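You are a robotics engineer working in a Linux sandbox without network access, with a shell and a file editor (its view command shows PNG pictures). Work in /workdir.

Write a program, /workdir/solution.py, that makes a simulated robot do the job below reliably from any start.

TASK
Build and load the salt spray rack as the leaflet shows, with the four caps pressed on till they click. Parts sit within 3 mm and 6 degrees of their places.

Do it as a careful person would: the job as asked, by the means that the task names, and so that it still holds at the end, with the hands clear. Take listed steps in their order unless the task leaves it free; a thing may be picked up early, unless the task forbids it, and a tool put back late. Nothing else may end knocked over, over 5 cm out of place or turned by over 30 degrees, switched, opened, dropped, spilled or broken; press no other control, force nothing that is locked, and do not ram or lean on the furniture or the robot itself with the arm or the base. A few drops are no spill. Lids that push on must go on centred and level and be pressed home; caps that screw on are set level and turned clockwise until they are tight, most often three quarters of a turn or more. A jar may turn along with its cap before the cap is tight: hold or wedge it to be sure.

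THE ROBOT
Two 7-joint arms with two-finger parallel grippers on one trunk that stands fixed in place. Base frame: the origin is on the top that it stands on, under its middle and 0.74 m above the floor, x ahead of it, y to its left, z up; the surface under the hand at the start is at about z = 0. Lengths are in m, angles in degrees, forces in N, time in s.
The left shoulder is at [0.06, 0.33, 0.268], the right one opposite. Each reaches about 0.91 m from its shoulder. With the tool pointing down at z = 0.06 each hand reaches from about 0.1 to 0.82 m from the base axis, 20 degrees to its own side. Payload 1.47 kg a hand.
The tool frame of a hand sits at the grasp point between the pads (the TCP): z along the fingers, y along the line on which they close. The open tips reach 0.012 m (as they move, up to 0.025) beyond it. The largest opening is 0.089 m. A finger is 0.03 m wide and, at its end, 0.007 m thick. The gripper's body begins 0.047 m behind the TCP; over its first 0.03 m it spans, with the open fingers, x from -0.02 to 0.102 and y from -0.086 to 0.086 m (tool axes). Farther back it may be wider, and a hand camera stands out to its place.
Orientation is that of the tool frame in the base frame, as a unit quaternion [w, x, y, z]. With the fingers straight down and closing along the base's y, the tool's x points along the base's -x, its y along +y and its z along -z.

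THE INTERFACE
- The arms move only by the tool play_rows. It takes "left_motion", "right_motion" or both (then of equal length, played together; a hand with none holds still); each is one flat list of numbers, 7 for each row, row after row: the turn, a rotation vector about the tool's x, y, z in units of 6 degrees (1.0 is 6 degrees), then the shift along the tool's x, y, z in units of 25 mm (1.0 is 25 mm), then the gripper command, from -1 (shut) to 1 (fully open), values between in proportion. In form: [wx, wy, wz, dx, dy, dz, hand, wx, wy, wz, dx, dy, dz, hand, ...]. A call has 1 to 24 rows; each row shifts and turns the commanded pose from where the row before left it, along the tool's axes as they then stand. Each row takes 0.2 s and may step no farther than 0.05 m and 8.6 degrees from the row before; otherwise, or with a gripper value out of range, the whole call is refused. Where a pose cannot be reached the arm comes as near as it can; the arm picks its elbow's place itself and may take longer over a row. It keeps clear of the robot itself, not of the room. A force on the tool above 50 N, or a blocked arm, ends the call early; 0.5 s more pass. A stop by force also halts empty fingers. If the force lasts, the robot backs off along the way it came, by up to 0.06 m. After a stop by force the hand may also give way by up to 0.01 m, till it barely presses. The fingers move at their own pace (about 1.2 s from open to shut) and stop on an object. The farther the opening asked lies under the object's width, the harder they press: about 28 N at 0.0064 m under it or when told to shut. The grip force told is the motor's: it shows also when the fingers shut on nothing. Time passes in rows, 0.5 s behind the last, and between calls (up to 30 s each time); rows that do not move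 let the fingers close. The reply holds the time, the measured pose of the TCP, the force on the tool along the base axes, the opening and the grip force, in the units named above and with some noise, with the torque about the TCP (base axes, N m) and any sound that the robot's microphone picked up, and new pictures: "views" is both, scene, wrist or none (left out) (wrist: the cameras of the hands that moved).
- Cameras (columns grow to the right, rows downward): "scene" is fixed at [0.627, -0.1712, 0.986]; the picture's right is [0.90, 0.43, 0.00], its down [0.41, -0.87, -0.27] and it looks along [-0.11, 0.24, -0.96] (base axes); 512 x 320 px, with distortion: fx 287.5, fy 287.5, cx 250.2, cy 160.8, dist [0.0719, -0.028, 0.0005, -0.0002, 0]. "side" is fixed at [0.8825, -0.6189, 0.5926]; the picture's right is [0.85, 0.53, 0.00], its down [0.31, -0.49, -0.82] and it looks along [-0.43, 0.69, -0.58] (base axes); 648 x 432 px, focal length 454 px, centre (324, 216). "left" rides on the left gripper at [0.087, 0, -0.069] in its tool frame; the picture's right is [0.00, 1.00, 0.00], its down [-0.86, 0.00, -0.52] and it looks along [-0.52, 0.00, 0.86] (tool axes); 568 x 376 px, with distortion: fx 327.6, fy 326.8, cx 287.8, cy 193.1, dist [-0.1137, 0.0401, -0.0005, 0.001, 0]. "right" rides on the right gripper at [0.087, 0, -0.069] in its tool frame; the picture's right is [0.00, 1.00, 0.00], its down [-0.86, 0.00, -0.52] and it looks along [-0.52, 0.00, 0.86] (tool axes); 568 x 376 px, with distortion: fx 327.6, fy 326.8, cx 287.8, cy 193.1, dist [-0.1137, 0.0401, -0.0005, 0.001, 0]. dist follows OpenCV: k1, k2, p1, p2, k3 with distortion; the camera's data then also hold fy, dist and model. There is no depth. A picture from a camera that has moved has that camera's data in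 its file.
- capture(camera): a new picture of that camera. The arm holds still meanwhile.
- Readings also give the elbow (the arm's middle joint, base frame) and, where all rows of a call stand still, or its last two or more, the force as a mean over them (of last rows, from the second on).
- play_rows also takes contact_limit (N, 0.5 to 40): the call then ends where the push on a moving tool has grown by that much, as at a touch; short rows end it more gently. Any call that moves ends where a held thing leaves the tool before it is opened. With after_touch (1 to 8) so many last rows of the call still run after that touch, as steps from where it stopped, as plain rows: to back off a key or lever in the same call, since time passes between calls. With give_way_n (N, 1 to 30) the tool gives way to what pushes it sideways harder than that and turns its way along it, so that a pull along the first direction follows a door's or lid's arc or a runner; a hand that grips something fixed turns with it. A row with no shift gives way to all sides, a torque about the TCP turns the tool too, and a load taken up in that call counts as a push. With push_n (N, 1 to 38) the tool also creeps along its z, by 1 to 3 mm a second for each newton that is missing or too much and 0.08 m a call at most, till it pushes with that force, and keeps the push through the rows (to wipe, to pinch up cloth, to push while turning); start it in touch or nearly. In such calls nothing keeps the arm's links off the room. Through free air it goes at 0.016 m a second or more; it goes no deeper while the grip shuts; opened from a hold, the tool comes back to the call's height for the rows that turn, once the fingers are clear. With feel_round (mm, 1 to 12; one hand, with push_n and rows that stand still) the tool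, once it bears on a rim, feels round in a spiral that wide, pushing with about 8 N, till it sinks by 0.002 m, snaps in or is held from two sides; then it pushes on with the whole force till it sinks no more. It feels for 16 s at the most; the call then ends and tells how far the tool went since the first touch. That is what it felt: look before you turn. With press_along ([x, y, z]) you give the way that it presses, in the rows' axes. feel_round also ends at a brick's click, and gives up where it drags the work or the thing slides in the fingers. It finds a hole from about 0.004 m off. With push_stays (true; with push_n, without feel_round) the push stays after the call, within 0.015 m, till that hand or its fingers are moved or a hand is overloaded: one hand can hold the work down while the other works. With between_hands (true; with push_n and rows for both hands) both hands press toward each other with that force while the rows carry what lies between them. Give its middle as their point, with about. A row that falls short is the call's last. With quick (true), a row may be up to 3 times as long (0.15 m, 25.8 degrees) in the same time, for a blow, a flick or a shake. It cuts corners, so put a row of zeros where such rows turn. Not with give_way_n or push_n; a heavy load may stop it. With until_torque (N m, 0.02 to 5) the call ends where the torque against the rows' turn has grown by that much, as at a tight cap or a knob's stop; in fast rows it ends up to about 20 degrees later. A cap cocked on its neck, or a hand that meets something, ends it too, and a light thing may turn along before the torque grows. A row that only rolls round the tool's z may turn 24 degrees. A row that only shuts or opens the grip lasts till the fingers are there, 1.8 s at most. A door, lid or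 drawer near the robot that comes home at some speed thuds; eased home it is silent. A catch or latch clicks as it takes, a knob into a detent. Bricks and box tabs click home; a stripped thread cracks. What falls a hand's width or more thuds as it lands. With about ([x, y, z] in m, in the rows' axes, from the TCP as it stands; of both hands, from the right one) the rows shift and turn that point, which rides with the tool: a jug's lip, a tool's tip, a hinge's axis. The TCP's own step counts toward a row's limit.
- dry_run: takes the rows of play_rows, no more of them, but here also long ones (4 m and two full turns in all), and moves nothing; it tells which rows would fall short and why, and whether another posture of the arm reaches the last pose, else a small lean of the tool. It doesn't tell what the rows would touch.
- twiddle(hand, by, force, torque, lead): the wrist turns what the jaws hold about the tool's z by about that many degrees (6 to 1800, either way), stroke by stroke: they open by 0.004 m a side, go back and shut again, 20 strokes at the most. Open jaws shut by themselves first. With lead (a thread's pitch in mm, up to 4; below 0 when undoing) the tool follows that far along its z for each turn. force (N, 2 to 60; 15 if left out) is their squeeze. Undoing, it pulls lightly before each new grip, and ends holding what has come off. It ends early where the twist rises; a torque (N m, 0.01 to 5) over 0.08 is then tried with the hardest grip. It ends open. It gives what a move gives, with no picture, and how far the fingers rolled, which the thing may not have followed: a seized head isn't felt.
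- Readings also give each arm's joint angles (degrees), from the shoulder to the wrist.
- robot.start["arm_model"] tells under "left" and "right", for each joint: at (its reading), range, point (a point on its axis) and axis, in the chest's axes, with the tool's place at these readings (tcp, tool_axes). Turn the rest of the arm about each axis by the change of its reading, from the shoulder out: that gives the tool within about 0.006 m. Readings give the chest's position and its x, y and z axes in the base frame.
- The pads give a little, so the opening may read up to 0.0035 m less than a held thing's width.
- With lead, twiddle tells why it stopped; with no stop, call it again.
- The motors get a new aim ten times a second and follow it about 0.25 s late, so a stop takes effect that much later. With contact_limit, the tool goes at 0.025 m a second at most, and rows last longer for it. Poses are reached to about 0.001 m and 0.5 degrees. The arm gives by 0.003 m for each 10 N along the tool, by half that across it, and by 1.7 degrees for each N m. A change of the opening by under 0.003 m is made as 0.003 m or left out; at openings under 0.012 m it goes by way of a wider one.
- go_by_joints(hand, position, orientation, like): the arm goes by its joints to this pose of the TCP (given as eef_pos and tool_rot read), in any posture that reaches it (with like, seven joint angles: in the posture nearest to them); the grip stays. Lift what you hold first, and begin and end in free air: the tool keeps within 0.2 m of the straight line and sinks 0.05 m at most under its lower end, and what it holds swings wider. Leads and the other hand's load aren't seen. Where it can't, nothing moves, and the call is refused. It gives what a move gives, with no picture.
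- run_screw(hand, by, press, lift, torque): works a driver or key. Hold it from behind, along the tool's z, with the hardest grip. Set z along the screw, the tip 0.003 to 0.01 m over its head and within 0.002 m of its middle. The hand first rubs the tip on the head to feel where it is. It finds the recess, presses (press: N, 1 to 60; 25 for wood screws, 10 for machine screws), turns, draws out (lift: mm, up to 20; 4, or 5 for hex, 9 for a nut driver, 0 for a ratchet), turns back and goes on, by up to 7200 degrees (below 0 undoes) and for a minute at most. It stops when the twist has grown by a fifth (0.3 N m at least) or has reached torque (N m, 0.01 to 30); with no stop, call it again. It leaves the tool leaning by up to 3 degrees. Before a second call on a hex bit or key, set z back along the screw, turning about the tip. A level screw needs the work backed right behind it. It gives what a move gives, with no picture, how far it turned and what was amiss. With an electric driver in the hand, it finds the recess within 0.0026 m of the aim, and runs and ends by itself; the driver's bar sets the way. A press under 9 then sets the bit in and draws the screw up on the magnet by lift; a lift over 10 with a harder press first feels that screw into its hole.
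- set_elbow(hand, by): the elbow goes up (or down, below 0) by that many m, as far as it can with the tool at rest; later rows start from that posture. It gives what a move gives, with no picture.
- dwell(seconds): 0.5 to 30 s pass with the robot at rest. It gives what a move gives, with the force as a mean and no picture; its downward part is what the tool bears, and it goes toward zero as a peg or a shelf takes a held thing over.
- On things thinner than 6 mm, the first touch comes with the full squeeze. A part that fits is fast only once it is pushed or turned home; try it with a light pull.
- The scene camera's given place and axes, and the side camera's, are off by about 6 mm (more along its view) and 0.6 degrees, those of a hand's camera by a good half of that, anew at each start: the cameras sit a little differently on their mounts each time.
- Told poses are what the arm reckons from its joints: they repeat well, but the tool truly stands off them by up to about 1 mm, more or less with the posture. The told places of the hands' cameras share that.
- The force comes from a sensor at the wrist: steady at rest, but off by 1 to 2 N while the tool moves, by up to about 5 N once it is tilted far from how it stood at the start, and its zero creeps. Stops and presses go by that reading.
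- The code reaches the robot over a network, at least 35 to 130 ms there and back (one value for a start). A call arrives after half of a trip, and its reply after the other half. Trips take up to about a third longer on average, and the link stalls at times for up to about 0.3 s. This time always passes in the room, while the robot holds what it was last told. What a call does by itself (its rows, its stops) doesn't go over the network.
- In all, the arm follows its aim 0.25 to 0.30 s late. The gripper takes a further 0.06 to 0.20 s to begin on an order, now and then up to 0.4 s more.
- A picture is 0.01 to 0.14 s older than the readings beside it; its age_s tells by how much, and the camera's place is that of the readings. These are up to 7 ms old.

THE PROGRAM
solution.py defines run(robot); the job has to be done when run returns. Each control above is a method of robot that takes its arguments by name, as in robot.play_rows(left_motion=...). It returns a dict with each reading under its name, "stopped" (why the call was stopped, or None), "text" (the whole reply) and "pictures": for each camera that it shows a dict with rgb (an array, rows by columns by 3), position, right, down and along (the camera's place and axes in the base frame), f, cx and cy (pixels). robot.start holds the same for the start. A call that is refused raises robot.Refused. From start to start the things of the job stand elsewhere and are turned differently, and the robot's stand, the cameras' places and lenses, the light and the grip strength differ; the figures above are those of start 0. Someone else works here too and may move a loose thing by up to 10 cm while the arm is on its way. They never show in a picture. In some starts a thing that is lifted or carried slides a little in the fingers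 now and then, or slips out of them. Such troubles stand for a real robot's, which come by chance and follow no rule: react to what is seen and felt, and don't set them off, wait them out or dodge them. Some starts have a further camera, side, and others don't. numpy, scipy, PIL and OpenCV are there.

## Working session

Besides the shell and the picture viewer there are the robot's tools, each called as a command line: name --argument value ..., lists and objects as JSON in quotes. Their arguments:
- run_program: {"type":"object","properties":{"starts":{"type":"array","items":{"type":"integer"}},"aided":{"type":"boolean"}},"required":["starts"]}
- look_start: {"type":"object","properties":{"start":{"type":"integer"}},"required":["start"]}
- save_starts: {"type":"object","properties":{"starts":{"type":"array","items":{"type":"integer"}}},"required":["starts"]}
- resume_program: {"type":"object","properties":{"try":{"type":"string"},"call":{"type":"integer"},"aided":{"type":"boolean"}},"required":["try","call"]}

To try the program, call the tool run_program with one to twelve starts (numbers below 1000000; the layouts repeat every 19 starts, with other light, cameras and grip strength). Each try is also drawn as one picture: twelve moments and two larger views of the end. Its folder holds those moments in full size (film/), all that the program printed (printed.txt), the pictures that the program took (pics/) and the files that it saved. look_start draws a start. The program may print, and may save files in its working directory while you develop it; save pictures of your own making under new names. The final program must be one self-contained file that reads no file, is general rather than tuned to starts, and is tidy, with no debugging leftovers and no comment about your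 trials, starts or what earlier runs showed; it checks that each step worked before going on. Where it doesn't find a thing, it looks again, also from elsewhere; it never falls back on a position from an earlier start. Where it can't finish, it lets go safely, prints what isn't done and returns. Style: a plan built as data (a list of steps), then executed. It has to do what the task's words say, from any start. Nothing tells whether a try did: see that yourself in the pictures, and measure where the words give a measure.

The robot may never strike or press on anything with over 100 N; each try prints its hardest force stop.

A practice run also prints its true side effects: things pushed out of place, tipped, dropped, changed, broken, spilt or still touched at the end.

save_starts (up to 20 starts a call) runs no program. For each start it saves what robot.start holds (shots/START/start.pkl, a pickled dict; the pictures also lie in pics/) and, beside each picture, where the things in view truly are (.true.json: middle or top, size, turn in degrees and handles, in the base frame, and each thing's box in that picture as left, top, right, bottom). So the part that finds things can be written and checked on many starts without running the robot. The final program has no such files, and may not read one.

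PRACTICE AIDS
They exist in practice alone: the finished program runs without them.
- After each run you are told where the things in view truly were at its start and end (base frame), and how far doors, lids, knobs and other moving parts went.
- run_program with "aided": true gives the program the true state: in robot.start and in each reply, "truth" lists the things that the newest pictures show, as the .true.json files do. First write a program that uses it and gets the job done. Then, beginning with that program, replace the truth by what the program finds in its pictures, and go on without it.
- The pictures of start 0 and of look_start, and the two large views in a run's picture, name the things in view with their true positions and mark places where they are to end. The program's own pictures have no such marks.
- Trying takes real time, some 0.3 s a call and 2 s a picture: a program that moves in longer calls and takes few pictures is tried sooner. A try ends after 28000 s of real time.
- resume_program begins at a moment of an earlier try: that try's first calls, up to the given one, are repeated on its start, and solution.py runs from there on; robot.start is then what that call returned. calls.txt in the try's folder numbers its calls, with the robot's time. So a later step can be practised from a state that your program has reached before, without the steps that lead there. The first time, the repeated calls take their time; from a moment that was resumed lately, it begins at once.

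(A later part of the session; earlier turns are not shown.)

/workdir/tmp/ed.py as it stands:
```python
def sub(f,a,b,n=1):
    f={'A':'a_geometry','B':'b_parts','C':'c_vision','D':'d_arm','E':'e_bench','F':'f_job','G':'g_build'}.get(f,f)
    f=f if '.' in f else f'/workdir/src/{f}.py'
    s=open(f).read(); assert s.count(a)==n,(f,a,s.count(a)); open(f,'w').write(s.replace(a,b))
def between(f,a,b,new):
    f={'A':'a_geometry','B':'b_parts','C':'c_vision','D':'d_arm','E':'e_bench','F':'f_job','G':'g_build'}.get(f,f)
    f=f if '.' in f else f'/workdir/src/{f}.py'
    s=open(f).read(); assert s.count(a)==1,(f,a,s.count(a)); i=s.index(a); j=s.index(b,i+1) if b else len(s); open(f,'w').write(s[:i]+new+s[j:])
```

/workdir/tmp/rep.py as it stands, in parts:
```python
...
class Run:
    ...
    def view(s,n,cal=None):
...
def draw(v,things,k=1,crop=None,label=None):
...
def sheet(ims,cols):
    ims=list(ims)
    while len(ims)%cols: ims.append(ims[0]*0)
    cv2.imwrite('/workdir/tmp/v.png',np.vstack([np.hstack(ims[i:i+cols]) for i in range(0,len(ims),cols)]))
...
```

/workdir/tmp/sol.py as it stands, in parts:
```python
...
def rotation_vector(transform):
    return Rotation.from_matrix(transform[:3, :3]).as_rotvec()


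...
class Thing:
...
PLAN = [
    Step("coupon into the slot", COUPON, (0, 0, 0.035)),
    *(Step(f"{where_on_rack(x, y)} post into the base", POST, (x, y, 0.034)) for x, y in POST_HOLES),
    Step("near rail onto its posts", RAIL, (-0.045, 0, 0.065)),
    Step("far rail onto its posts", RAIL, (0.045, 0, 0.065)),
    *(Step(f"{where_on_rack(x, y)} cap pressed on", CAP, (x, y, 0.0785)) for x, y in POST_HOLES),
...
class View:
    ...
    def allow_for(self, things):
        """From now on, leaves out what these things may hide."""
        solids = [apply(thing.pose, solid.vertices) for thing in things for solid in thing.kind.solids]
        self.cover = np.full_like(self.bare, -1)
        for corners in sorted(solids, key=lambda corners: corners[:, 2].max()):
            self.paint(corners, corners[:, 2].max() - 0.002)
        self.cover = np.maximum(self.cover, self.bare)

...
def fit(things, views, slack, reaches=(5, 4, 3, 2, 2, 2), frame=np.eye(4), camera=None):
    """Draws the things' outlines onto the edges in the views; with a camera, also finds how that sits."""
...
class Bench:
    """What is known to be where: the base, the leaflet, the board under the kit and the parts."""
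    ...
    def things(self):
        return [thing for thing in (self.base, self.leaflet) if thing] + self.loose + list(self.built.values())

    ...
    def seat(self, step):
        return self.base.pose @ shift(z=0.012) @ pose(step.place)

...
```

run_program --starts '[57,58,59,63]'

```text
start 57: the program ran to its end; ended at 1178 s after 816 calls; force stops 0; side effects: none; picture: runs/009_start57/film.png
truly, at the start (base frame, m): steel coupon middle [0.395, 0.3, 0.045], turned 90.0 degrees; rack post middle [0.405, -0.18, 0.058], turned 90.0 degrees; rack post middle [0.405, -0.245, 0.058], turned 90.0 degrees; rack post middle [0.475, -0.18, 0.058], turned 90.0 degrees; rack post middle [0.475, -0.245, 0.058], turned 90.0 degrees; hanging rail middle [0.553, 0.0, 0.023], turned 90.0 degrees; yellow zinc specimen bolt middle [0.421, 0.175, 0.04], turned 109.0 degrees; black oxide specimen bolt middle [0.656, 0.204, 0.03], turned -18.0 degrees; hanging rail middle [0.615, 0.0, 0.023], turned 90.0 degrees; yellow zinc specimen bolt middle [0.335, 0.24, 0.03], turned -120.0 degrees; black oxide specimen bolt middle [0.535, 0.302, 0.04], turned 54.0 degrees; post cap middle [0.675, -0.273, 0.009], turned 25.0 degrees; post cap middle [0.627, -0.214, 0.019], turned 7.0 degrees; post cap middle [0.431, -0.318, 0.019], turned 105.0 degrees; post cap middle [0.504, -0.306, 0.019], turned 43.0 degrees; rack base middle [0.44, 0.0, 0.029], turned 90.0 degrees
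truly, at the end (base frame, m): steel coupon middle [0.442, -0.001, 0.069], turned -90.0 degrees; rack post middle [0.405, -0.18, 0.058], turned 90.0 degrees; rack post middle [0.405, -0.245, 0.058], turned 90.0 degrees; rack post middle [0.475, -0.18, 0.058], turned 90.0 degrees; rack post middle [0.475, -0.245, 0.058], turned 90.0 degrees; hanging rail middle [0.553, 0.0, 0.023], turned 90.0 degrees; yellow zinc specimen bolt middle [0.421, 0.175, 0.04], turned 109.0 degrees; black oxide specimen bolt middle [0.656, 0.204, 0.03], turned -18.0 degrees; hanging rail middle [0.615, 0.0, 0.023], turned 90.0 degrees; yellow zinc specimen bolt middle [0.335, 0.24, 0.03], turned -120.0 degrees; black oxide specimen bolt middle [0.535, 0.302, 0.04], turned 54.0 degrees; post cap middle [0.675, -0.273, 0.009], turned 25.0 degrees; post cap middle [0.627, -0.214, 0.019], turned 8.0 degrees; post cap middle [0.431, -0.318, 0.019], turned 105.0 degrees; post cap middle [0.504, -0.306, 0.019], turned 44.0 degrees; blue t-shirt middle [0.288, -0.472, 0.044], its own corners (two of the hem, then the upper outer ends) [[0.28, -0.378, 0.003], [0.306, -0.482, 0.002], [0.159, -0.391, 0.012], [0.347, -0.403, 0.001]], the middle of its top edge [0.256, -0.582, 0.005], 12% lying open
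Not done (a coupon is nowhere to be seen): coupon into the slot; near right post into the base; near left post into the base; far right post into the base; far left post into the base; near rail onto its posts; far rail onto its posts; near right cap pressed on; near left cap pressed on; far right cap pressed on; far left cap pressed on; black bolt into the near rail; yellow bolt into the near rail; yellow bolt into the far rail; black bolt into the far rail
calls 816 pics 200 t 1177.6 real 1557 ['196:the coupon is not where it was', '291:a coupon is nowhere to be seen', '365:a coupon is nowhere to be seen', '439:a coupon is nowhere to be seen', '513:a coupon is nowhere to be seen', '587:a coupon is nowhere to be seen', '661:a coupon is nowhere to be seen', '737:a coupon is nowhere to be seen', '814:a coupon is nowhere to be seen']

start 58: the program ran to its end; ended at 1066 s after 886 calls; force stops 0; side effects: none; picture: runs/009_start58/film.png
truly, at the start (base frame, m): steel coupon middle [0.395, 0.25, 0.045], turned 90.0 degrees; rack post middle [0.405, -0.23, 0.058], turned 90.0 degrees; rack post middle [0.405, -0.295, 0.058], turned 90.0 degrees; rack post middle [0.475, -0.23, 0.058], turned 90.0 degrees; rack post middle [0.475, -0.295, 0.058], turned 90.0 degrees; hanging rail middle [0.553, -0.05, 0.023], turned 90.0 degrees; yellow zinc specimen bolt middle [0.428, 0.117, 0.04], turned 167.0 degrees; black oxide specimen bolt middle [0.439, 0.192, 0.04], turned -38.0 degrees; hanging rail middle [0.615, -0.05, 0.023], turned 90.0 degrees; yellow zinc specimen bolt middle [0.606, 0.11, 0.04], turned 149.0 degrees; black oxide specimen bolt middle [0.629, 0.166, 0.04], turned -143.0 degrees; post cap middle [0.408, -0.387, 0.019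], turned 106.0 degrees; post cap middle [0.574, -0.28, 0.019], turned 49.0 degrees; post cap middle [0.676, -0.313, 0.009], turned 35.0 degrees; post cap middle [0.482, -0.383, 0.019], turned 66.0 degrees; salt spray rack leaflet middle [0.237, -0.056, 0.133], turned 92.0 degrees
truly, at the end (base frame, m): steel coupon middle [0.44, -0.05, 0.069], turned -90.0 degrees; rack post middle [0.395, 0.045, 0.068], turned -136.0 degrees; rack post middle [0.395, -0.145, 0.068], turned 106.0 degrees; rack post middle [0.485, 0.045, 0.068], turned 120.0 degrees; rack post middle [0.485, -0.145, 0.068], turned 113.0 degrees; hanging rail middle [0.395, -0.051, 0.099], turned 90.0 degrees; yellow zinc specimen bolt middle [0.394, -0.006, 0.084], turned 150.0 degrees; black oxide specimen bolt middle [0.394, -0.096, 0.084], turned -90.0 degrees; hanging rail middle [0.486, -0.05, 0.099], turned 90.0 degrees; yellow zinc specimen bolt middle [0.486, -0.096, 0.084], turned 30.0 degrees; black oxide specimen bolt middle [0.487, -0.005, 0.084], turned -91.0 degrees; post cap middle [0.395, -0.145, 0.113], turned 140.0 degrees; post cap middle [0.485, -0.145, 0.113], turned 79.0 degrees; post cap middle [0.485, 0.045, 0.113], turned -4.0 degrees; post cap middle [0.395, 0.045, 0.113], turned -112.0 degrees; blue t-shirt middle [0.288, -0.522, 0.044], its own corners (two of the hem, then the upper outer ends) [[0.28, -0.428, 0.003], [0.306, -0.532, 0.002], [0.159, -0.441, 0.012], [0.347, -0.453, 0.001]], the middle of its top edge [0.256, -0.632, 0.005], 12% lying open
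The rack is built and loaded.
calls 886 pics 157 t 1065.8 real 1924 ['370:the rail left the fingers', '626:the cap left the fingers']

start 59: the program ran to its end; ended at 1321 s after 874 calls; force stops 0; side effects: none; picture: runs/009_start59/film.png
truly, at the start (base frame, m): steel coupon middle [0.395, 0.3, 0.045], turned 90.0 degrees; rack post middle [0.405, -0.18, 0.058], turned 90.0 degrees; rack post middle [0.405, -0.245, 0.058], turned 90.0 degrees; rack post middle [0.475, -0.18, 0.058], turned 90.0 degrees; rack post middle [0.475, -0.245, 0.058], turned 90.0 degrees; hanging rail middle [0.553, 0.0, 0.023], turned 90.0 degrees; yellow zinc specimen bolt middle [0.475, 0.18, 0.04], turned 90.0 degrees; black oxide specimen bolt middle [0.416, 0.356, 0.04], turned 81.0 degrees; hanging rail middle [0.615, 0.0, 0.023], turned 90.0 degrees; yellow zinc specimen bolt middle [0.336, 0.358, 0.01], turned 4.0 degrees; black oxide specimen bolt middle [0.453, 0.294, 0.04], turned 17.0 degrees; post cap middle [0.666, -0.141, 0.009], turned -77.0 degrees; post cap middle [0.393, -0.304, 0.019], turned 2.0 degrees; post cap middle [0.556, -0.153, 0.019], turned 37.0 degrees; post cap middle [0.674, 0.115, 0.009], turned -149.0 degrees; salt spray rack leaflet middle [0.246, 0.008, 0.133], turned 91.0 degrees
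truly, at the end (base frame, m): steel coupon middle [0.438, 0.0, 0.069], turned 90.0 degrees; rack post middle [0.405, -0.18, 0.058], turned 90.0 degrees; rack post middle [0.405, -0.245, 0.058], turned 90.0 degrees; rack post middle [0.475, -0.18, 0.058], turned 90.0 degrees; rack post middle [0.475, -0.245, 0.058], turned 90.0 degrees; hanging rail middle [0.553, 0.0, 0.023], turned 90.0 degrees; yellow zinc specimen bolt middle [0.475, 0.18, 0.04], turned 90.0 degrees; black oxide specimen bolt middle [0.416, 0.356, 0.04], turned 81.0 degrees; hanging rail middle [0.615, 0.0, 0.023], turned 90.0 degrees; yellow zinc specimen bolt middle [0.336, 0.358, 0.01], turned 4.0 degrees; black oxide specimen bolt middle [0.453, 0.294, 0.04], turned 17.0 degrees; post cap middle [0.666, -0.141, 0.009], turned -77.0 degrees; post cap middle [0.393, -0.304, 0.019], turned 2.0 degrees; post cap middle [0.556, -0.153, 0.019], turned 37.0 degrees; post cap middle [0.674, 0.115, 0.009], turned -149.0 degrees; blue t-shirt middle [0.288, -0.472, 0.044], its own corners (two of the hem, then the upper outer ends) [[0.28, -0.378, 0.003], [0.306, -0.482, 0.002], [0.159, -0.391, 0.012], [0.347, -0.403, 0.001]], the middle of its top edge [0.256, -0.582, 0.005], 12% lying open
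Not done (a coupon is nowhere to be seen): coupon into the slot; near right post into the base; near left post into the base; far right post into the base; far left post into the base; near rail onto its posts; far rail onto its posts; near right cap pressed on; near left cap pressed on; far right cap pressed on; far left cap pressed on; black bolt into the near rail; yellow bolt into the near rail; yellow bolt into the far rail; black bolt into the far rail
calls 874 pics 229 t 1321.4 real 1659 ['195:a coupon is nowhere to be seen', '269:a coupon is nowhere to be seen', '343:a coupon is nowhere to be seen', '417:a coupon is nowhere to be seen', '493:a coupon is nowhere to be seen', '568:a coupon is nowhere to be seen', '644:a coupon is nowhere to be seen', '720:a coupon is nowhere to be seen', '796:a coupon is nowhere to be seen', '872:a coupon is nowhere to be seen']

start 63: the program ran to its end; ended at 1074 s after 884 calls; force stops 1, the hardest at 50 N; side effects: none; picture: runs/009_start63/film.png
truly, at the start (base frame, m): steel coupon middle [0.395, 0.3, 0.045], turned 90.0 degrees; rack post middle [0.405, -0.18, 0.058], turned 90.0 degrees; rack post middle [0.405, -0.245, 0.058], turned 90.0 degrees; rack post middle [0.475, -0.18, 0.058], turned 90.0 degrees; rack post middle [0.475, -0.245, 0.058], turned 90.0 degrees; hanging rail middle [0.553, 0.0, 0.023], turned 90.0 degrees; yellow zinc specimen bolt middle [0.475, 0.18, 0.04], turned 90.0 degrees; black oxide specimen bolt middle [0.478, 0.341, 0.04], turned -108.0 degrees; hanging rail middle [0.615, 0.0, 0.023], turned 90.0 degrees; yellow zinc specimen bolt middle [0.321, 0.314, 0.03], turned 51.0 degrees; black oxide specimen bolt middle [0.591, 0.247, 0.04], turned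 69.0 degrees; post cap middle [0.597, -0.257, 0.019], turned 133.0 degrees; post cap middle [0.381, -0.282, 0.019], turned -96.0 degrees; post cap middle [0.602, -0.315, 0.019], turned -66.0 degrees; post cap middle [0.671, -0.122, 0.009], turned 86.0 degrees; rack base middle [0.44, 0.0, 0.029], turned 90.0 degrees
truly, at the end (base frame, m): steel coupon middle [0.44, 0.001, 0.069], turned 90.0 degrees; rack post middle [0.395, 0.095, 0.068], turned -131.0 degrees; rack post middle [0.395, -0.094, 0.068], turned 101.0 degrees; rack post middle [0.485, -0.095, 0.068], turned 81.0 degrees; rack post middle [0.485, 0.095, 0.068], turned 117.0 degrees; hanging rail middle [0.395, 0.0, 0.099], turned 90.0 degrees; yellow zinc specimen bolt middle [0.475, 0.18, 0.04], turned 90.0 degrees; black oxide specimen bolt middle [0.478, 0.341, 0.04], turned -108.0 degrees; hanging rail middle [0.485, 0.0, 0.099], turned 90.0 degrees; yellow zinc specimen bolt middle [0.321, 0.314, 0.03], turned 51.0 degrees; black oxide specimen bolt middle [0.591, 0.247, 0.04], turned 69.0 degrees; post cap middle [0.395, -0.094, 0.113], turned 21.0 degrees; post cap middle [0.54, 0.0, 0.021], turned -97.0 degrees; post cap middle [0.395, 0.095, 0.113], turned -7.0 degrees; post cap middle [0.485, -0.095, 0.114], turned 4.0 degrees; blue t-shirt middle [0.288, -0.472, 0.044], its own corners (two of the hem, then the upper outer ends) [[0.28, -0.378, 0.003], [0.306, -0.482, 0.002], [0.159, -0.391, 0.012], [0.347, -0.403, 0.001]], the middle of its top edge [0.256, -0.582, 0.005], 12% lying open
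Not done (the cap left the fingers): far left cap pressed on; black bolt into the near rail; yellow bolt into the near rail; yellow bolt into the far rail; black bolt into the far rail
calls 884 pics 145 t 1074.0 real 1827 ['382:the cap left the fingers', '561:the fingers did not get hold of the cap', '587:the fingers did not get hold of the cap', '610:the fingers did not get hold of the cap', '709:the cap left the fingers']
```

```bash
cd /workdir
sed -n 1,75p runs/009_start57/log.txt | cut -c1-200 | grep -v "adopt\|hone"; echo; sed -n 14,50p runs/009_start59/log.txt | cut -c1-200 | grep -v "hone"
```

```text
   0  > survey 0
  39   find_fixture base[441.1  -0.9  23.5] t0 s0.82
  39   find_fixture leaflet[262. -44. 134.] t30 s0.76
  39   chart_mat board[496.5  -1.5   0. ] t0 s0.00 [ 715.  289. 2000.] clutter 7686
  39   > calibrate left [v7, v10, v13, v17, v20]
  49   < calibrate [v26, v29, v32, v36, v39] [-0.3  2.7  0.6] [0.22, -0.23, 0.07] base[439.3  -0.9  23.5] t0 s0.82
  49   > calibrate right [v7, v10, v13, v17, v20]
  61   < calibrate [v7, v10, v13, v17, v20] [-2.9  3.8 -1.8] [0.3, 0.42, 0.04] base[439.6   0.3  23.3] t0 s0.82
  61   track leaflet [v26, v29, v32, v36, v39] d[-0.9  0.1  1.4] r[-0.4  0.3  0.2] s0.81
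  61   chart_mat board[495.   -1.5   0. ] t0 s0.00 [ 715.  286. 2000.] clutter 840
  61  > attempt coupon into the slot
  61   > examine coupon[395.5 299.2  45.6] t0 s0.86
  70   < examine  coupon[395.2 299.1  47.5] t0 s0.86
  70   > take coupon into the slot coupon[395.2 299.1  47.5] t0 s0.86
  75    track coupon [v75] d[-0.3  0.6 -0. ] r[-0.1 -0.1  0. ] s0.87
  78      . l [394.7 300.7  81.8] F [0.5, 0.2, 0.5] w 0.0194  
  80    close_on True left top/0 w2.7 F24.9 off[ 1.1 -0.2 -0.5] tw85
  81    track coupon [v81] d[ 0.1  0.4 -0. ] r[ 0.1 -0.   0.1] s0.70
  82   < take left 
  82   > insert left coupon into the slot
  87    > aim left coupon into the slot
  88     track coupon [v88] d[-0.  -0.2 -0.8] r[ 0.1 -0.2 -0. ] s0.63
  88     carry_rack base[439.2   3.   23.4] t0 s0.82 by [-0.5  2.6  0. ] yaw -0.14
  88    < aim True 
  88    > feel_in left coupon into the slot P[0. 0. 0.] [0, 0]
  93       . l [438.4   1.9 119.3] F [-0.1, 0.8, 0.8] w 0.0027  stopped in row 1 (left hand): the force on the too
  94    < feel_in False 
  98    > aim left coupon into the slot
  99     track coupon [v99] d[-0.   0.2  0.2] r[-0.1  0.1  0. ] s0.99
  99     carry_rack base[439.7   2.2  23.4] t0 s0.82 by [ 0.6 -0.7  0. ] yaw -0.21
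  99    < aim True 
  99    > feel_in left coupon into the slot P[0. 0. 0.] [0, 0]
 104       . l [440.7   1.5 118.8] F [-0.1, 0.4, 0.7] w 0.0027  stopped in row 1 (left hand): the force on the too
 105    < feel_in False 
 105    > feel_in left coupon into the slot P[0. 0. 0.] [0, -0.0012]
 110       . l [439.1  -0.1 118.5] F [0.0, 0.3, 0.9] w 0.0027  stopped in row 1 (left hand): the force on the too
 111    < feel_in False 
 111    > feel_in left coupon into the slot P[0. 0. 0.] [0, 0.0012]
 116       . l [439.1   2.3 118.3] F [-0.3, 0.1, 0.9] w 0.0027  stopped in row 1 (left hand): the force on the too
 117    < feel_in False 
 117    > feel_in left coupon into the slot P[0. 0. 0.] [0, -0.0024]
 122       . l [440.4  -1.6 118.2] F [0.0, 0.8, 0.7] w 0.0027  stopped in row 1 (left hand): the force on the too
 123    < feel_in False 
 123    > feel_in left coupon into the slot P[0. 0. 0.] [0, 0.0024]
 128       . l [439.6   3.4 118. ] F [0.5, 0.8, 0.9] w 0.0027  stopped in row 1 (left hand): the force on the too
 129    < feel_in False 
 133    > aim left coupon into the slot
 134     track coupon [v134] d[ 0.3 -0.   0.8] r[-0.   0.4 -0. ] s0.96
 134     carry_rack base[439.6   2.4  23.4] t0 s0.82 by [-0.2  0.1  0. ] yaw -0.19
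 134    < aim True 
 134    > feel_in left coupon into the slot P[0. 0. 0.] [0, 0]
 139       . l [439.8   1.  118.3] F [0.2, 0.4, -0.2] w 0.0027  stopped in row 1 (left hand): the force on the too
 140    < feel_in False 
 140    > feel_in left coupon into the slot P[0. 0. 0.] [0, -0.0036]
 145       . l [440.   -2.4 117.3] F [0.2, 0.6, 0.9] w 0.0027  stopped in row 1 (left hand): the force on the too
 146    < feel_in False 
 146    > feel_in left coupon into the slot P[0. 0. 0.] [0, 0.0036]
 151       . l [439.5   4.2 117.4] F [0.4, 0.4, 0.7] w 0.0027  stopped in row 1 (left hand): the force on the too

  61   adopt black bolt[453.  293.3  41.4] t0 s0.72 | black bolt[415.8 355.8  41.5] t0 s0.70
  61   adopt cap[ 393.1 -303.2   21.4] t80 s0.81 | cap[674.4 114.5  11.3] t0 s0.58 | cap[ 666.5 -141.1   11.2] t0 s0.50
  61   adopt coupon[394.7 299.7  46.3] t0 s0.91
  61   chart_mat board[493.5   0.    0. ] t0 s0.00 [ 718.  289. 2000.] clutter 696
  61  > attempt coupon into the slot
  61   > examine coupon[394.7 299.7  46.3] t0 s0.91
  70   < examine  coupon[395.  299.8  47.6] t0 s0.86
  70   > take coupon into the slot coupon[395.  299.8  47.6] t0 s0.86
  75    track coupon [v75] d[-0.6  0.1 -0.1] r[-0.1 -0.1 -0.3] s0.94
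  80      . l [393.7 300.   82.1] F [0.0, 0.0, 0.1] w 0.0192  
  82    close_on True left top/0 w2.8 F24.8 off[ 0.1 -0.3  0. ] tw85
  83    track coupon [v83] d[-0.2  0.5  0. ] r[-0.1 -0.   0. ] s0.79
  84   < take left 
  84   > insert left coupon into the slot
  88    > aim left coupon into the slot
  89     track coupon [v89] d[-0.2  0.1 -0.2] r[0.1 0.  0.1] s0.95
  89     carry_rack base[439.6  -0.   23.6] t0 s0.54 by [-0.2 -0.9  0. ] yaw -0.06
  89    < aim True 
  89    > feel_in left coupon into the slot P[0. 0. 0.] [0, 0]
  94       . l [440.5  -0.3 106.1] F [-0.5, 0.4, 0.7] w 0.0028  stopped in row 1 (left hand): the force on the too
  94    < feel_in True 
  96   > verify coupon into the slot []
  96    sight coupon into the slot [] coupon[439.7   0.   70.6] t0 s0.00 off [-0.  0.  0.]
 102    sight coupon into the slot [v99, v102] coupon[438.7  -0.9  79.6] t1 s0.34 off [-1. -1.  9.]
 102    > hunt coupon [438.7  -0.9  79.6]
 113     adopt coupon none
 122     adopt coupon none
 157     adopt coupon none
 195     adopt coupon none
 195    !! hunt a coupon is nowhere to be seen
 195  > mend a coupon is nowhere to be seen
 195  > attempt coupon into the slot
 195   > hunt coupon
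 231    adopt coupon none
 269    adopt coupon none
```

```bash
cd /workdir && sed -n 76,100p runs/009_start57/log.txt | cut -c1-200 | grep -v "adopt"; sed -n 22,50p runs/009_start57/log.txt | grep hone; cd tmp; cat > t7.py <<'EOF'
from rep import *
R=Run('009_start57'); out=[]
print(sorted(R.files)[:30])
for n in (81,88,99,134):
    v=R.view(n); b=S.Bench(); b.base=v.things[0]; step=S.PLAN[0]; seat=b.seat(step); s=S.Thing(step.kind.socket,seat)
    v.allow_for([v.held])
    S.fit([s],[v],(3,3,.2,.1,.1,.5),(10,8,6,4,3,2,2))
    print(n,seat[:3,3]*1e3,s.position*1e3,s.score, v.held.position*1e3, np.degrees(S.rotation_vector(v.held.pose)))
    v.allow_for([])
    out.append(draw(v,[s,v.held],3,(v.held.position+[0,0,-.02],420,900)))
sheet(out,4)
EOF
OMP_NUM_THREADS=1 python3 t7.py
```

```text
 152    < feel_in False 
 152    > feel_in left coupon into the slot P[0. 0. 0.] [0, -0.0048]
 156     hone [ 0.1  0.6 -0.1] [-0.1 -0.3  0. ]
 157       . l [439.5  -3.7 105.5] F [0.7, 0.2, 0.7] w 0.0027  stopped in row 1 (left hand): the force on the too
 157    < feel_in True 
 159   > verify coupon into the slot []
 159    sight coupon into the slot [] coupon[439.6   2.4  70.4] t0 s0.00 off [ 0. -0.  0.]
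 165    sight coupon into the slot [v162, v165] coupon[441.3   1.4  82.5] t2 s0.37 off [ 1.7 -1.  12.1]
 165    > hunt coupon [441.3   1.4  82.5]
 184  > attempt coupon into the slot
 184   > examine coupon[405.7  -0.9  70.1] t0 s0.44
 190    track coupon [v187, v190] d[ 1.2 -2.1  7.3] r[-1.1 -2.4  1.2] s0.33
 196    track coupon [v187, v190, v196] d[ 1.1 -2.1  7.2] r[-1.2 -2.2  1.2] s0.23
 196   !! examine the coupon is not where it was
 196  > mend the coupon is not where it was
 196   > hunt coupon [405.7  -0.9  70.1]
 291   !! hunt a coupon is nowhere to be seen
 291  > mend a coupon is nowhere to be seen
 291  > attempt coupon into the slot
  77    hone [-0.1  0.2 -0.7] [-0.   0.1 -0.1]
  92     hone [ 0.2 -0.4 -0.4] [ 0.1  0.2 -0.4]
 103     hone [ 0.9  0.7 -0.5] [-0.   0.3  0. ]
 109     hone [ 0.7 -0.4 -0.5] [-0.   0.3  0. ]
 115     hone [-0.2 -0.1 -0.1] [-0.   0.1  0. ]
[7, 10, 13, 17, 20, 26, 29, 32, 36, 39, 43, 46, 49, 55, 58, 61, 67, 70, 75, 81, 88, 99, 134, 162, 165, 168, 171, 174, 177, 181]
81 [439.6   0.4  70.3] [439.6   0.4  70.3] 0.0 [395.2 299.7  47.4] [ 0.1 -0.4 -0.2]
88 [439.6   0.4  70.3] [439.2   3.   70.4] 0.7719298245614035 [439.7   1.1 118.3] [  0.2  -0.5 179.9]
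99 [439.2   3.   70.4] [439.7   2.3  70.4] 0.8135977952123052 [439.4   3.3 120.2] [  0.3  -0.2 179.9]
134 [439.7   2.3  70.4] [439.6   2.4  70.4] 0.7818181818181819 [439.7   2.8 119.6] [  0.3  -0.6 179.9]
```

View /workdir/tmp/v.png

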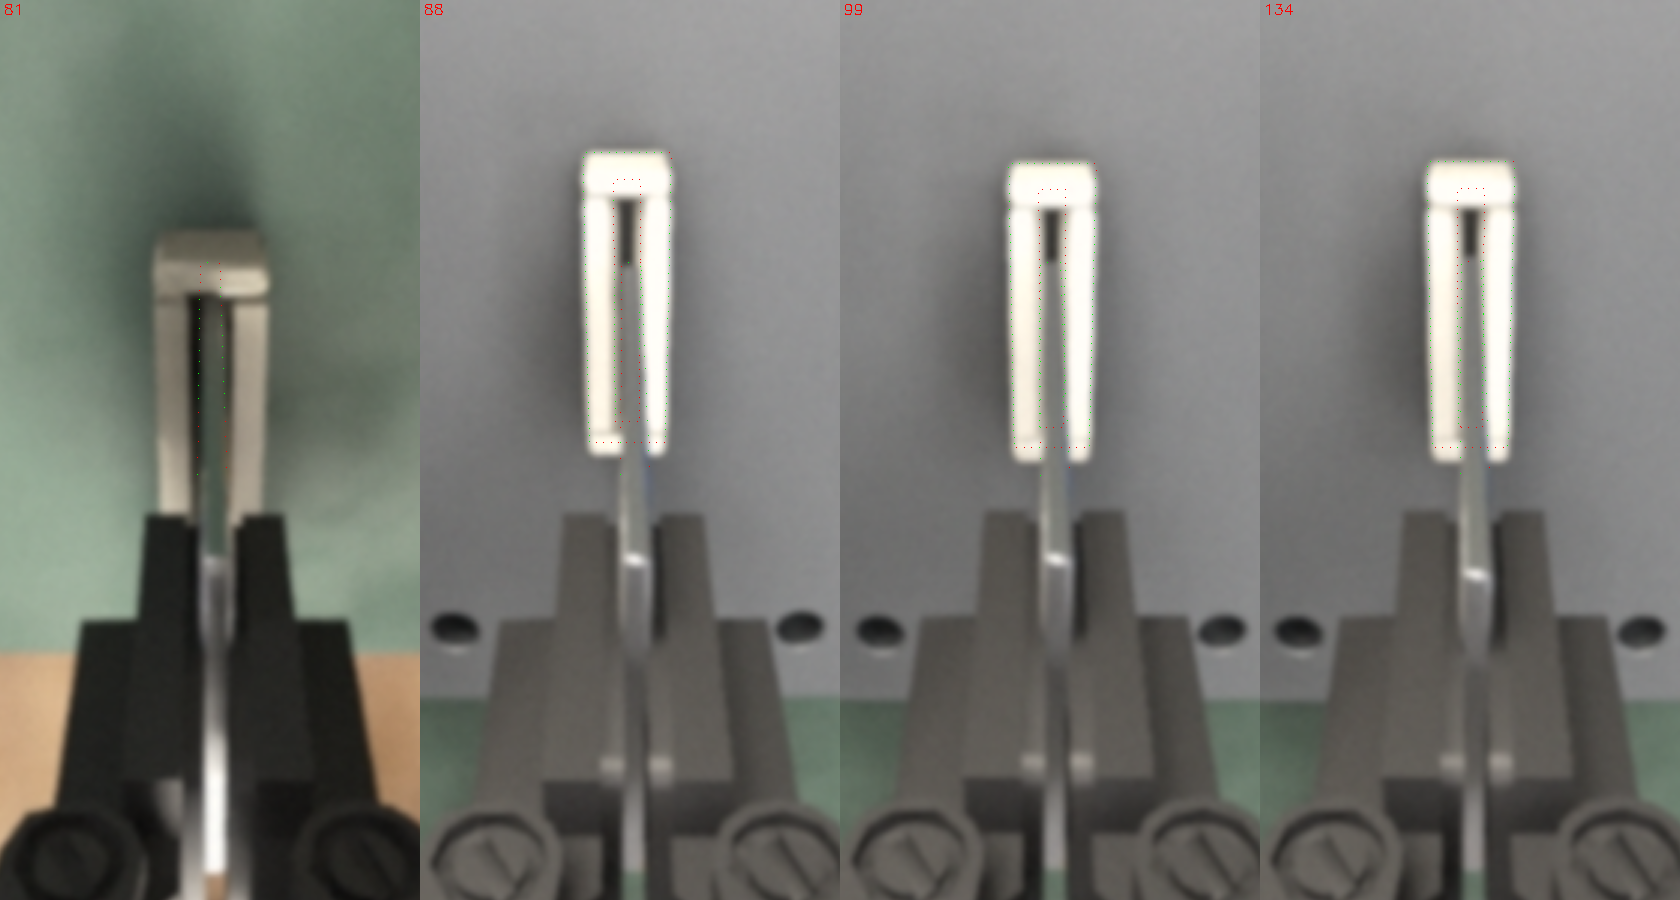

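```bash
cd /workdir && awk '$1>=330' runs/009_start63/log.txt | cut -c1-170 | grep -v "hone\|> feel_in\|> aim\|< aim\|< take\|> examine" | sed 's/  */ /g; s/stopped in row.*/STOP/' | head -190
```

```text
 334 < examine rail[615.1 0.9 21.1] t0 s0.94
 334 > take far rail onto its posts rail[615.1 0.9 21.1] t0 s0.94
 338 track rail [v338] d[ 0. -1. 0.7] r[ 0.1 -0. -0. ] s0.93
 343 . r [614.5 -0.6 42.6] F [0.2, -0.3, -0.5] w 0.0496 
 345 close_on True right top/0 w33.9 F28.4 off[0.4 0.8 0.4] tw-59
 346 track rail [v346] d[-0.2 -0.5 -0.3] r[-0. -0. -0.1] s0.86
 347 > insert right far rail onto its posts
 351 track rail [v351] d[ 0. -0. -0.] r[-0. -0.1 -0. ] s0.86
 351 carry_rack base[440.3 0.9 21.3] t0 s0.62 by [-0.2 -0.1 0. ] yaw -0.02
 355 . r [486.1 1. 119.5] F [0.3, -0.3, -0.9] w 0.0339 STOP
 355 < feel_in True 
 358 > verify far rail onto its posts [v358]
 358 sight far rail onto its posts [v358] rail[484.9 0.3 98.1] t0 s0.91 off [-0.5 -0.5 -0.1]
 358 > attempt near right cap pressed on
 367 < examine cap[ 381.6 -281.5 17.7] t0 s1.00
 367 > take near right cap pressed on cap[ 381.6 -281.5 17.7] t0 s1.00
 372 track cap [v372] d[-0.1 0.1 -0.3] r[ 0. 0. -0.8] s0.99
 375 . r [ 381.2 -280.7 40.3] F [-0.1, -0.6, -0.1] w 0.0383 
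 377 close_on True right top/0 w21.5 F28.4 off[ 0.8 0.3 -0.8] tw55
 378 track cap [v378] d[-0.8 -0.2 0.5] r[0. 0.1 0. ] s0.83
 379 > insert right near right cap pressed on
 382 . r [ 391.7 -132.2 178.6] F [-0.4, -0.4, -0.2] w 0.0 thud STOP
 382 !! insert the cap left the fingers
 382 > mend the cap left the fingers
 383 > hunt cap [ 391.7 -132.1 155.2]
 393 adopt cap[ 597.6 -255.5 17.3] t0 s1.00 | cap[ 602.7 -313.8 17.2] t0 s0.99 | cap[ 671.9 -121.1 7.6] t0 s0.92 | cap[ 367. -166.4 20.2] t90 s0.70
 393 > inspect
 402 > verify coupon into the slot [v396, v399, v402]
 402 sight coupon into the slot [v396, v399, v402] coupon[440.4 1.8 68. ] t1 s0.91 off [ 0. 1. -0.3]
 402 > verify near rail onto its posts [v396, v399, v402]
 402 sight near rail onto its posts [v396, v399, v402] rail[395. 2.1 98.8] t0 s0.92 off [-0.4 1.2 0.5]
 402 > verify far rail onto its posts [v396, v399, v402]
 402 sight far rail onto its posts [v396, v399, v402] rail[485. 1. 98.3] t1 s0.92 off [-0.4 0.1 0.1]
 402 > attempt near right cap pressed on
 411 < examine cap[ 597.5 -256.6 18.2] t0 s1.00
 411 > take near right cap pressed on cap[ 597.5 -256.6 18.2] t0 s1.00
 416 track cap [v416] d[-0.4 -0.5 -0.2] r[-0. 0. -0.9] s1.00
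 421 . r [ 597.2 -257.3 42. ] F [-0.4, -0.3, 0.3] w 0.0377 
 423 close_on True right top/0 w21.5 F27.8 off[ 0.1 -0.1 0.4] tw-50
 424 track cap [v424] d[-1. -0.3 0.4] r[0. 0.1 0. ] s0.91
 425 > insert right near right cap pressed on
 430 track cap [v430] d[-0.1 0. -0.6] r[-0. -0. 0.] s0.90
 430 carry_rack base[440.6 0.9 21.3] t0 s0.62 by [ 0.3 -0. 0. ] yaw -0.01
 435 . r [396.2 -95.1 137.5] F [-0.8, -0.4, 1.5] w 0.0215 STOP
 435 > press right P[396.1 -95.2 135.7]
 437 . r [396.7 -94.2 137.3] F [-0.8, -1.0, 10.5] w 0.0215 
 438 . r [396.9 -94.4 137.2] F [-1.5, -0.7, 15.5] w 0.0215 
 439 . r [397.6 -94. 136.9] F [-1.9, -0.8, 20.2] w 0.0215 
 440 . r [396.5 -94.6 135.7] F [-1.8, 0.0, 22.4] w 0.0215 
 441 . r [396.9 -95.1 133.6] F [-1.7, 0.7, 22.5] w 0.0215 
 442 . r [396.1 -95.4 130.9] F [-1.0, 1.2, 23.5] w 0.0215 snap 
 443 < press True 
 443 < feel_in True 
 446 > verify near right cap pressed on [v446]
 446 sight near right cap pressed on [v446] cap[395.6 -94.3 111.7] t0 s1.00 off [-0.1 -0.1 -0.1]
 446 > attempt near left cap pressed on
 455 < examine cap[ 602.5 -314.5 17.9] t0 s1.00
 455 > take near left cap pressed on cap[ 602.5 -314.5 17.9] t0 s1.00
 460 track cap [v460] d[-0.3 -0.6 -0.2] r[-0. 0. -0.8] s1.00
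 465 . r [ 602. -314.4 41.3] F [-0.5, -0.4, 0.3] w 0.0383 
 467 close_on True right top/0 w21.5 F28.3 off[-0.2 0.9 -0.4] tw-57
 468 track cap [v468] d[-1. -0.3 0.4] r[0. 0.1 0. ] s0.97
 469 > insert right near left cap pressed on
 473 track cap [v473] d[-0.6 -0.2 0.8] r[-0. -0.1 0. ] s1.00
 473 carry_rack base[439.9 1.6 21.3] t0 s0.62 by [-0.8 0.7 0. ] yaw -0.00
 478 . r [394.3 98.9 146.7] F [-0.3, -0.4, 0.1] w 0.0215 STOP
 478 > press right P[394.5 98.3 136.5]
 480 . r [395.3 99.4 146.8] F [-1.3, -1.4, 9.9] w 0.0215 
 481 . r [394.7 99.3 146. ] F [-1.0, -0.1, 12.3] w 0.0215 
 482 . r [394.4 98.6 143.2] F [-0.7, 0.6, 10.9] w 0.0215 
 484 . r [394.6 98.1 134.2] F [-0.4, -1.3, 8.5] w 0.0215 
 485 . r [394.7 98.9 133.9] F [-1.3, -2.4, 13.2] w 0.0215 
 486 . r [395.3 98.8 132.1] F [-2.2, -3.4, 16.0] w 0.0215 snap 
 487 < press True 
 487 < feel_in True 
 490 > verify near left cap pressed on [v490]
 490 sight near left cap pressed on [v490] cap[394.8 95.5 112. ] t0 s1.00 off [-0.2 -1.1 0.1]
 490 > attempt far right cap pressed on
 499 < examine cap[ 671.6 -121.8 7.8] t0 s0.99
 499 > take far right cap pressed on cap[ 671.6 -121.8 7.8] t0 s0.99
 504 track cap [v504] d[-0.2 -0.3 -0.2] r[-0. 0. 2.] s0.96
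 509 . r [ 670.8 -121.5 31. ] F [0.1, -0.6, 0.4] w 0.0383 
 511 close_on True right top/0 w21.5 F28.3 off[-0. 0.8 -0.1] tw-18
 512 track cap [v512] d[-1.2 -0.4 0.1] r[ 0. 0.1 -0. ] s0.57
 513 > insert right far right cap pressed on
 517 track cap [v517] d[-1.3 0. 1.5] r[ 0. 0.3 -0. ] s1.00
 517 carry_rack base[440.8 0.5 21.3] t0 s0.62 by [ 1. -1.1 0. ] yaw -0.00
 521 . r [488.3 -96.7 146.8] F [-0.4, -0.3, 0.0] w 0.0215 STOP
 521 > press right P[487.6 -96.7 136.9]
 523 . r [488.5 -96.2 147.1] F [-1.3, -1.1, 9.4] w 0.0215 
 524 . r [488.6 -96. 145.8] F [-0.9, -1.5, 10.8] w 0.0215 
 525 . r [488.1 -96.9 143.2] F [0.4, -1.0, 10.9] w 0.0215 
 526 . r [487.5 -96.5 139. ] F [0.3, -0.9, 9.9] w 0.0215 
 527 . r [487.8 -96.6 139. ] F [-0.5, -1.2, 13.8] w 0.0215 
 528 . r [488.8 -96.8 139.2] F [-1.6, -1.8, 19.1] w 0.0215 
 529 . r [488.8 -96.2 139. ] F [-1.6, -2.3, 23.6] w 0.0215 
 530 . r [487.9 -96.1 138.2] F [-1.4, -2.0, 26.2] w 0.0215 
 531 . r [487.7 -96.1 136.5] F [-1.6, -2.0, 28.1] w 0.0215 
 532 . r [487. -95.6 130.8] F [-0.6, -0.7, 6.8] w 0.0215 STOP
 533 < press False 
 533 < feel_in True 
 536 > verify far right cap pressed on [v536]
 536 sight far right cap pressed on [v536] cap[484.6 -93.7 111.9] t0 s1.00 off [-1.3 0.9 0.2]
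 536 > attempt far left cap pressed on
 550 track cap [v540, v545, v550] d[-0.1 -0.2 0.1] r[-3.7 -4. -0.1] s0.95
 550 < examine cap[ 366.6 -166.8 21.1] t87 s0.89
 550 > take far left cap pressed on cap[ 366.6 -166.8 21.1] t87 s0.89
 555 track cap [v555] d[ 0. -0.4 -0.1] r[ 0. -0. -0.1] s0.96
 560 . r [ 352.4 -175.4 47.6] F [-0.3, -0.5, 0.0] w 0.0383 STOP
 561 !! take the fingers did not get hold of the cap
 561 > mend the fingers did not get hold of the cap
 561 > attempt far left cap pressed on
 571 track cap [v566, v571] d[0.1 0.5 0.6] r[-2. -2.2 -1.5] s0.89
 576 track cap [v566, v571, v576] d[ 0. -0.1 -0.1] r[-1.7 -0.9 0.4] s0.94
 576 < examine cap[ 366.8 -166.9 21.6] t85 s0.89
 576 > take far left cap pressed on cap[ 366.8 -166.9 21.6] t85 s0.89
 581 track cap [v581] d[-0.2 -0.1 -0. ] r[ 0. -0. 0.5] s1.00
 586 . r [ 354.4 -172.9 46.7] F [-0.3, -0.4, -0.2] w 0.0383 STOP
 587 !! take the fingers did not get hold of the cap
 587 > mend the fingers did not get hold of the cap
 587 > attempt far left cap pressed on
 602 track cap [v592, v597, v602] d[ 0. -0.3 0.8] r[ 1.2 -3.4 0.3] s0.94
 602 < examine cap[ 366.8 -166.9 21.8] t86 s0.80
 602 > take far left cap pressed on cap[ 366.8 -166.9 21.8] t86 s0.80
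 607 track cap [v607] d[-0.2 0. -0. ] r[ 0. -0. 1.] s1.00
 609 . r [ 354.1 -171.4 46. ] F [-0.3, -0.9, 0.0] w 0.0383 STOP
 610 !! take the fingers did not get hold of the cap
 610 > mend the fingers did not get hold of the cap
 610 > attempt far left cap pressed on
 620 track cap [v615, v620] d[ 0.1 0.1 -0. ] r[ 0.8 -0.9 -0.8] s0.90
 625 track cap [v615, v620, v625] d[-0.1 -0.1 0.2] r[ 0.5 -0.2 0.5] s0.92
 625 < examine cap[ 366.6 -166.8 22. ] t85 s0.90
 625 > take far left cap pressed on cap[ 366.6 -166.8 22. ] t85 s0.90
 630 track cap [v630] d[ 0.2 0.5 -0.1] r[-0. 0. 1.6] s0.96
 635 . r [ 366.2 -167.3 40.1] F [1.0, -1.1, 1.3] w 0.0331 
 637 close_on True right spare/0 w17.1 F27.9 off[ 0.4 -0.6 -0.6] tw-82
 638 track cap [v638] d[-0.3 -0. 0.2] r[ 0. 0. -0.] s0.93
 639 > set_down right
 644 . r [555.7 1.6 39.1] F [-0.8, -1.0, 0.8] w 0.0171 STOP
 646 > attempt far left cap pressed on
 661 track cap [v651, v656, v661] d[0.2 0. 0.2] r[-3. 0.1 -0.4] s0.95
 661 < examine cap[554.9 0.8 20.6] t87 s0.98
 661 > take far left cap pressed on cap[554.9 0.8 20.6] t87 s0.98
 665 track cap [v665] d[-0.4 -0.1 -0. ] r[ 0. -0. 0.7] s0.97
 670 . r [554.1 1.4 38.6] F [-0.3, -1.0, 0.1] w 0.0331 
 672 close_on True right spare/0 w16.8 F27.7 off[ 0.4 -0.4 0.2] tw44
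 673 track cap [v673] d[-0.2 0. 0. ] r[ 0. 0. -0.] s0.90
 674 > set_down right
 679 . r [554.5 0.3 38.4] F [-1.0, -1.5, 1.0] w 0.0168 STOP
 681 > attempt far left cap pressed on
 696 track cap [v686, v691, v696] d[0.1 0. 0.2] r[-3.1 0.4 0. ] s0.97
 696 < examine cap[555.7 -0.6 20.8] t86 s0.99
 696 > take far left cap pressed on cap[555.7 -0.6 20.8] t86 s0.99
 700 track cap [v700] d[-0.2 0.1 -0. ] r[0. 0. 0.2] s1.00
 703 . r [556. 0.6 37.6] F [-0.5, -0.7, -0.1] w 0.0331 
 705 close_on True right spare/0 w16.8 F27.9 off[-0.4 0.1 -0.6] tw44
 706 track cap [v706] d[ 0.1 -0. 0. ] r[ 0. 0. -0.] s0.87
 707 > set_down right
 709 . r [556.1 1. 158.2] F [0.2, -1.3, -0.2] w 0.0 thud STOP
 709 !! set_down the cap left the fingers
 709 > mend the cap left the fingers
 710 > hunt cap [555.7 -0.1 141.1]
 721 adopt cap[560.4 -3.6 20.6] t90 s0.95
 721 > inspect
 732 > verify coupon into the slot [v724, v727, v732]
 732 sight coupon into the slot [v724, v727, v732] coupon[439.7 2.3 69. ] t0 s0.93 off [-1.1 1.9 0.7]
 732 > verify near rail onto its posts [v724, v727, v732]
 732 sight near rail onto its posts [v724, v727, v732] rail[394.2 1.4 99.8] t1 s0.94 off [-1.7 0.9 1.4]
 732 > verify far rail onto its posts [v724, v727, v732]
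 732 sight far rail onto its posts [v724, v727, v732] rail[484.6 1.1 99.1] t1 s0.88 off [-1.4 0.7 0.8]
 732 > verify near right cap pressed on [v724, v727, v732]
 732 sight near right cap pressed on [v724, v727, v732] cap[395. -93.3 112.3] t1 s0.99 off [-1. 1.3 0.5]
 732 > verify near left cap pressed on [v724, v727, v732]
 732 sight near left cap pressed on [v724, v727, v732] cap[394.5 95.7 113.4] t1 s0.93 off [-1.4 0.3 1.5]
 732 > verify far right cap pressed on [v724, v727, v732]
 732 sight far right cap pressed on [v724, v727, v732] cap[484.3 -93.5 113.7] t0 s0.99 off [-1.6 1.1 2. ]
 738 sight far right cap pressed on [v735, v738] cap[485. -94.3 113. ] t0 s1.00 off [-1. 0.3 1.3]
 738 > attempt far left cap pressed on
 752 track cap [v742, v747, v752] d[ 0.2 -0.1 0.1] r[-3.3 0.3 0.3] s0.97
 752 < examine cap[560.7 -4.4 20.5] t86 s0.96
 752 > take far left cap pressed on cap[560.7 -4.4 20.5] t86 s0.96
 756 track cap [v756] d[-0.5 -0.2 0. ] r[ 0. -0. 0.9] s0.97
 761 . r [560.7 -3.1 38.4] F [0.2, -0.7, -0.2] w 0.0328 
 763 close_on True right spare/0 w16.8 F27.9 off[0.1 0.3 0.4] tw42
 764 track cap [v764] d[ 0.1 -0. 0. ] r[ 0. 0. -0.] s0.93
 765 > set_down right
 770 . r [555.5 0.8 38.3] F [-0.9, -1.0, 1.2] w 0.0168 STOP
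 772 > attempt far left cap pressed on
 787 track cap [v777, v782, v787] d[ 0.1 -0.4 0.2] r[-3.6 1.3 0.8] s0.97
 787 < examine cap[555.8 -0. 20.7] t86 s0.92
```

```bash
cd /workdir/tmp; cat > t7.py <<'EOF'
from rep import *
R=Run('009_start63'); out=[]
def near(v,p): return min(v.things,key=lambda t:np.linalg.norm(t.position-p))
for n in (424,430,512,517):
    v=R.view(n); out.append(draw(v,[v.held],2.5,(v.held.position,400,400)))
for n,p in ((550,(.366,-.167,.02)),(555,(.366,-.167,.02)),(661,(.555,0,.02)),(665,(.555,0,.02))):
    v=R.view(n); t=near(v,p); out.append(draw(v,[t],4 if n in(550,661) else 1.2,(t.position,400,400)))
sheet(out,4)
EOF
OMP_NUM_THREADS=1 python3 t7.py; awk '$1>=365 && $1<=400 || $1>=560 && $1<=700' ../runs/009_start58/log.txt | cut -c1-150 | grep -v "hone\|> feel_in\|> aim\|< aim\|< take\|> examine\|verify\|sight" | sed 's/  */ /g; s/stopped in row.*/STOP/' | head -90
```

```text
 366 close_on True right top/0 w34.0 F27.7 off[ 0.8 -0.3 -0.1] tw-63
 367 track rail [v367] d[ 0.6 0.3 -0.4] r[0. 0.2 0.2] s0.85
 368 > insert right far rail onto its posts
 370 . r [615. -50.4 154.7] F [-0.3, -0.6, -0.2] w 0.0014 STOP
 370 !! insert the rail left the fingers
 370 > mend the rail left the fingers
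 371 > hunt rail [615.4 -49.1 135.1]
 380 adopt rail[613.4 -50.6 23.3] t0 s0.96
 380 > inspect
 390 > attempt far rail onto its posts
 396 < examine rail[613.3 -51. 22.9] t0 s0.94
 396 > take far rail onto its posts rail[613.3 -51. 22.9] t0 s0.94
 400 track rail [v400] d[0.1 0.6 0.5] r[-0.1 0. 0.1] s0.95
 560 < examine cap[ 675.9 -313.8 9.2] t180 s0.99
 560 > take far left cap pressed on cap[ 675.9 -313.8 9.2] t180 s0.99
 565 track cap [v565] d[-0.5 0.2 -0.2] r[-0. 0. 1.1] s0.94
 570 . r [ 676.2 -313. 35.8] F [-0.6, -0.7, 0.1] w 0.0377 
 572 close_on True right foot/0 w21.8 F27.9 off[-0.6 0.4 0.1] tw-1
 573 track cap [v573] d[-0.9 0.2 -0. ] r[ 0. 0. -0.] s0.63
 574 > hand_over right far left cap pressed on
 582 track cap [v582] d[-0.8 0.1 1.2] r[ 0. 0.8 -0. ] s0.85
 588 . l [540.3 51.1 178.2] F [1.9, 1.8, 5.4] w 0.034 
 589 . l [542.2 51.7 180.4] F [4.4, 2.4, 9.3] w 0.0218 
 590 . l [542.3 51.7 180.5] F [4.4, 2.2, 9.2] w 0.0218 
 590 close_on True left top/0 w21.8 F27.5 off[-0.8 -2.8 -0.4] tw-39
 595 < hand_over left 
 595 > set_down left
 600 . l [541.2 0.7 43.3] F [0.0, 0.3, -0.4] w 0.0218 STOP
 602 > attempt far left cap pressed on
 611 < examine cap[541.3 0.3 19.3] t0 s0.93
 611 > take far left cap pressed on cap[541.3 0.3 19.3] t0 s0.93
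 615 track cap [v615] d[-0.6 0.5 -0.2] r[-0. 0. 1.2] s0.93
 620 . l [540.6 0.7 43.1] F [0.0, 0.2, -0.4] w 0.0377 
 622 close_on True left top/0 w21.8 F28.0 off[ 0.1 -0.2 0.4] tw-37
 623 track cap [v623] d[-1.3 -0.2 0.2] r[ 0. -0. 0.] s1.00
 624 > insert left far left cap pressed on
 626 . l [540. 0.8 163. ] F [0.0, 0.3, -0.3] w 0.0 thud STOP
 626 !! insert the cap left the fingers
 626 > mend the cap left the fingers
 627 > hunt cap [538.8 1. 138.7]
 637 adopt cap[563.4 1.8 19.5] t0 s0.92
 637 > inspect
 648 > attempt far left cap pressed on
 657 < examine cap[563.4 1.4 18.8] t180 s0.97
 657 > take far left cap pressed on cap[563.4 1.4 18.8] t180 s0.97
 662 track cap [v662] d[-0.3 -0.2 -0.3] r[0. 0. 1.2] s0.90
 667 . r [563.5 0.7 44.7] F [-0.6, -0.7, -0.3] w 0.0384 
 669 close_on True right foot/0 w20.4 F27.7 off[-0.4 -0.5 -0.5] tw33
 670 track cap [v670] d[-0.5 0.4 0.4] r[-0. 0.1 0. ] s0.96
 671 > hand_over right far left cap pressed on
 680 track cap [v680] d[-1.1 -0.1 1.2] r[ 0. 1. -0.] s0.86
 686 . l [540.9 51.9 177.2] F [1.7, 1.6, 5.4] w 0.0343 
 687 . l [542.7 52.4 179.5] F [4.2, 2.4, 8.8] w 0.0221 
 688 . l [542.8 52.4 179.5] F [4.2, 2.4, 8.7] w 0.0221 
 688 close_on True left top/0 w22.1 F28.3 off[-1.3 -3.1 0.7] tw-38
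 694 < hand_over left 
 694 > set_down left
 699 . l [541.7 0.7 43.3] F [-0.4, 0.0, -0.3] w 0.0221 STOPTraceback (most recent call last):
  File "/workdir/tmp/t7.py", line 5, in <module>
    v=R.view(n); out.append(draw(v,[v.held],2.5,(v.held.position,400,400)))
                            ~~~~^^^^^^^^^^^^^^^^^^^^^^^^^^^^^^^^^^^^^^^^^^
  File "/workdir/tmp/rep.py", line 36, in draw
    im=cv2.copyMakeBorder(im,h,h,w,w,0); q=np.clip(q,0,(568*k,376*k)); im=im[q[1]+h//2:q[1]+h//2+h,q[0]+w//2:q[0]+w//2+w].copy()
                                                                          ~~^^^^^^^^^^^^^^^^^^^^^^^^^^^^^^^^^^^^^^^^^^^^^
TypeError: slice indices must be integers or None or have an __index__ method
```

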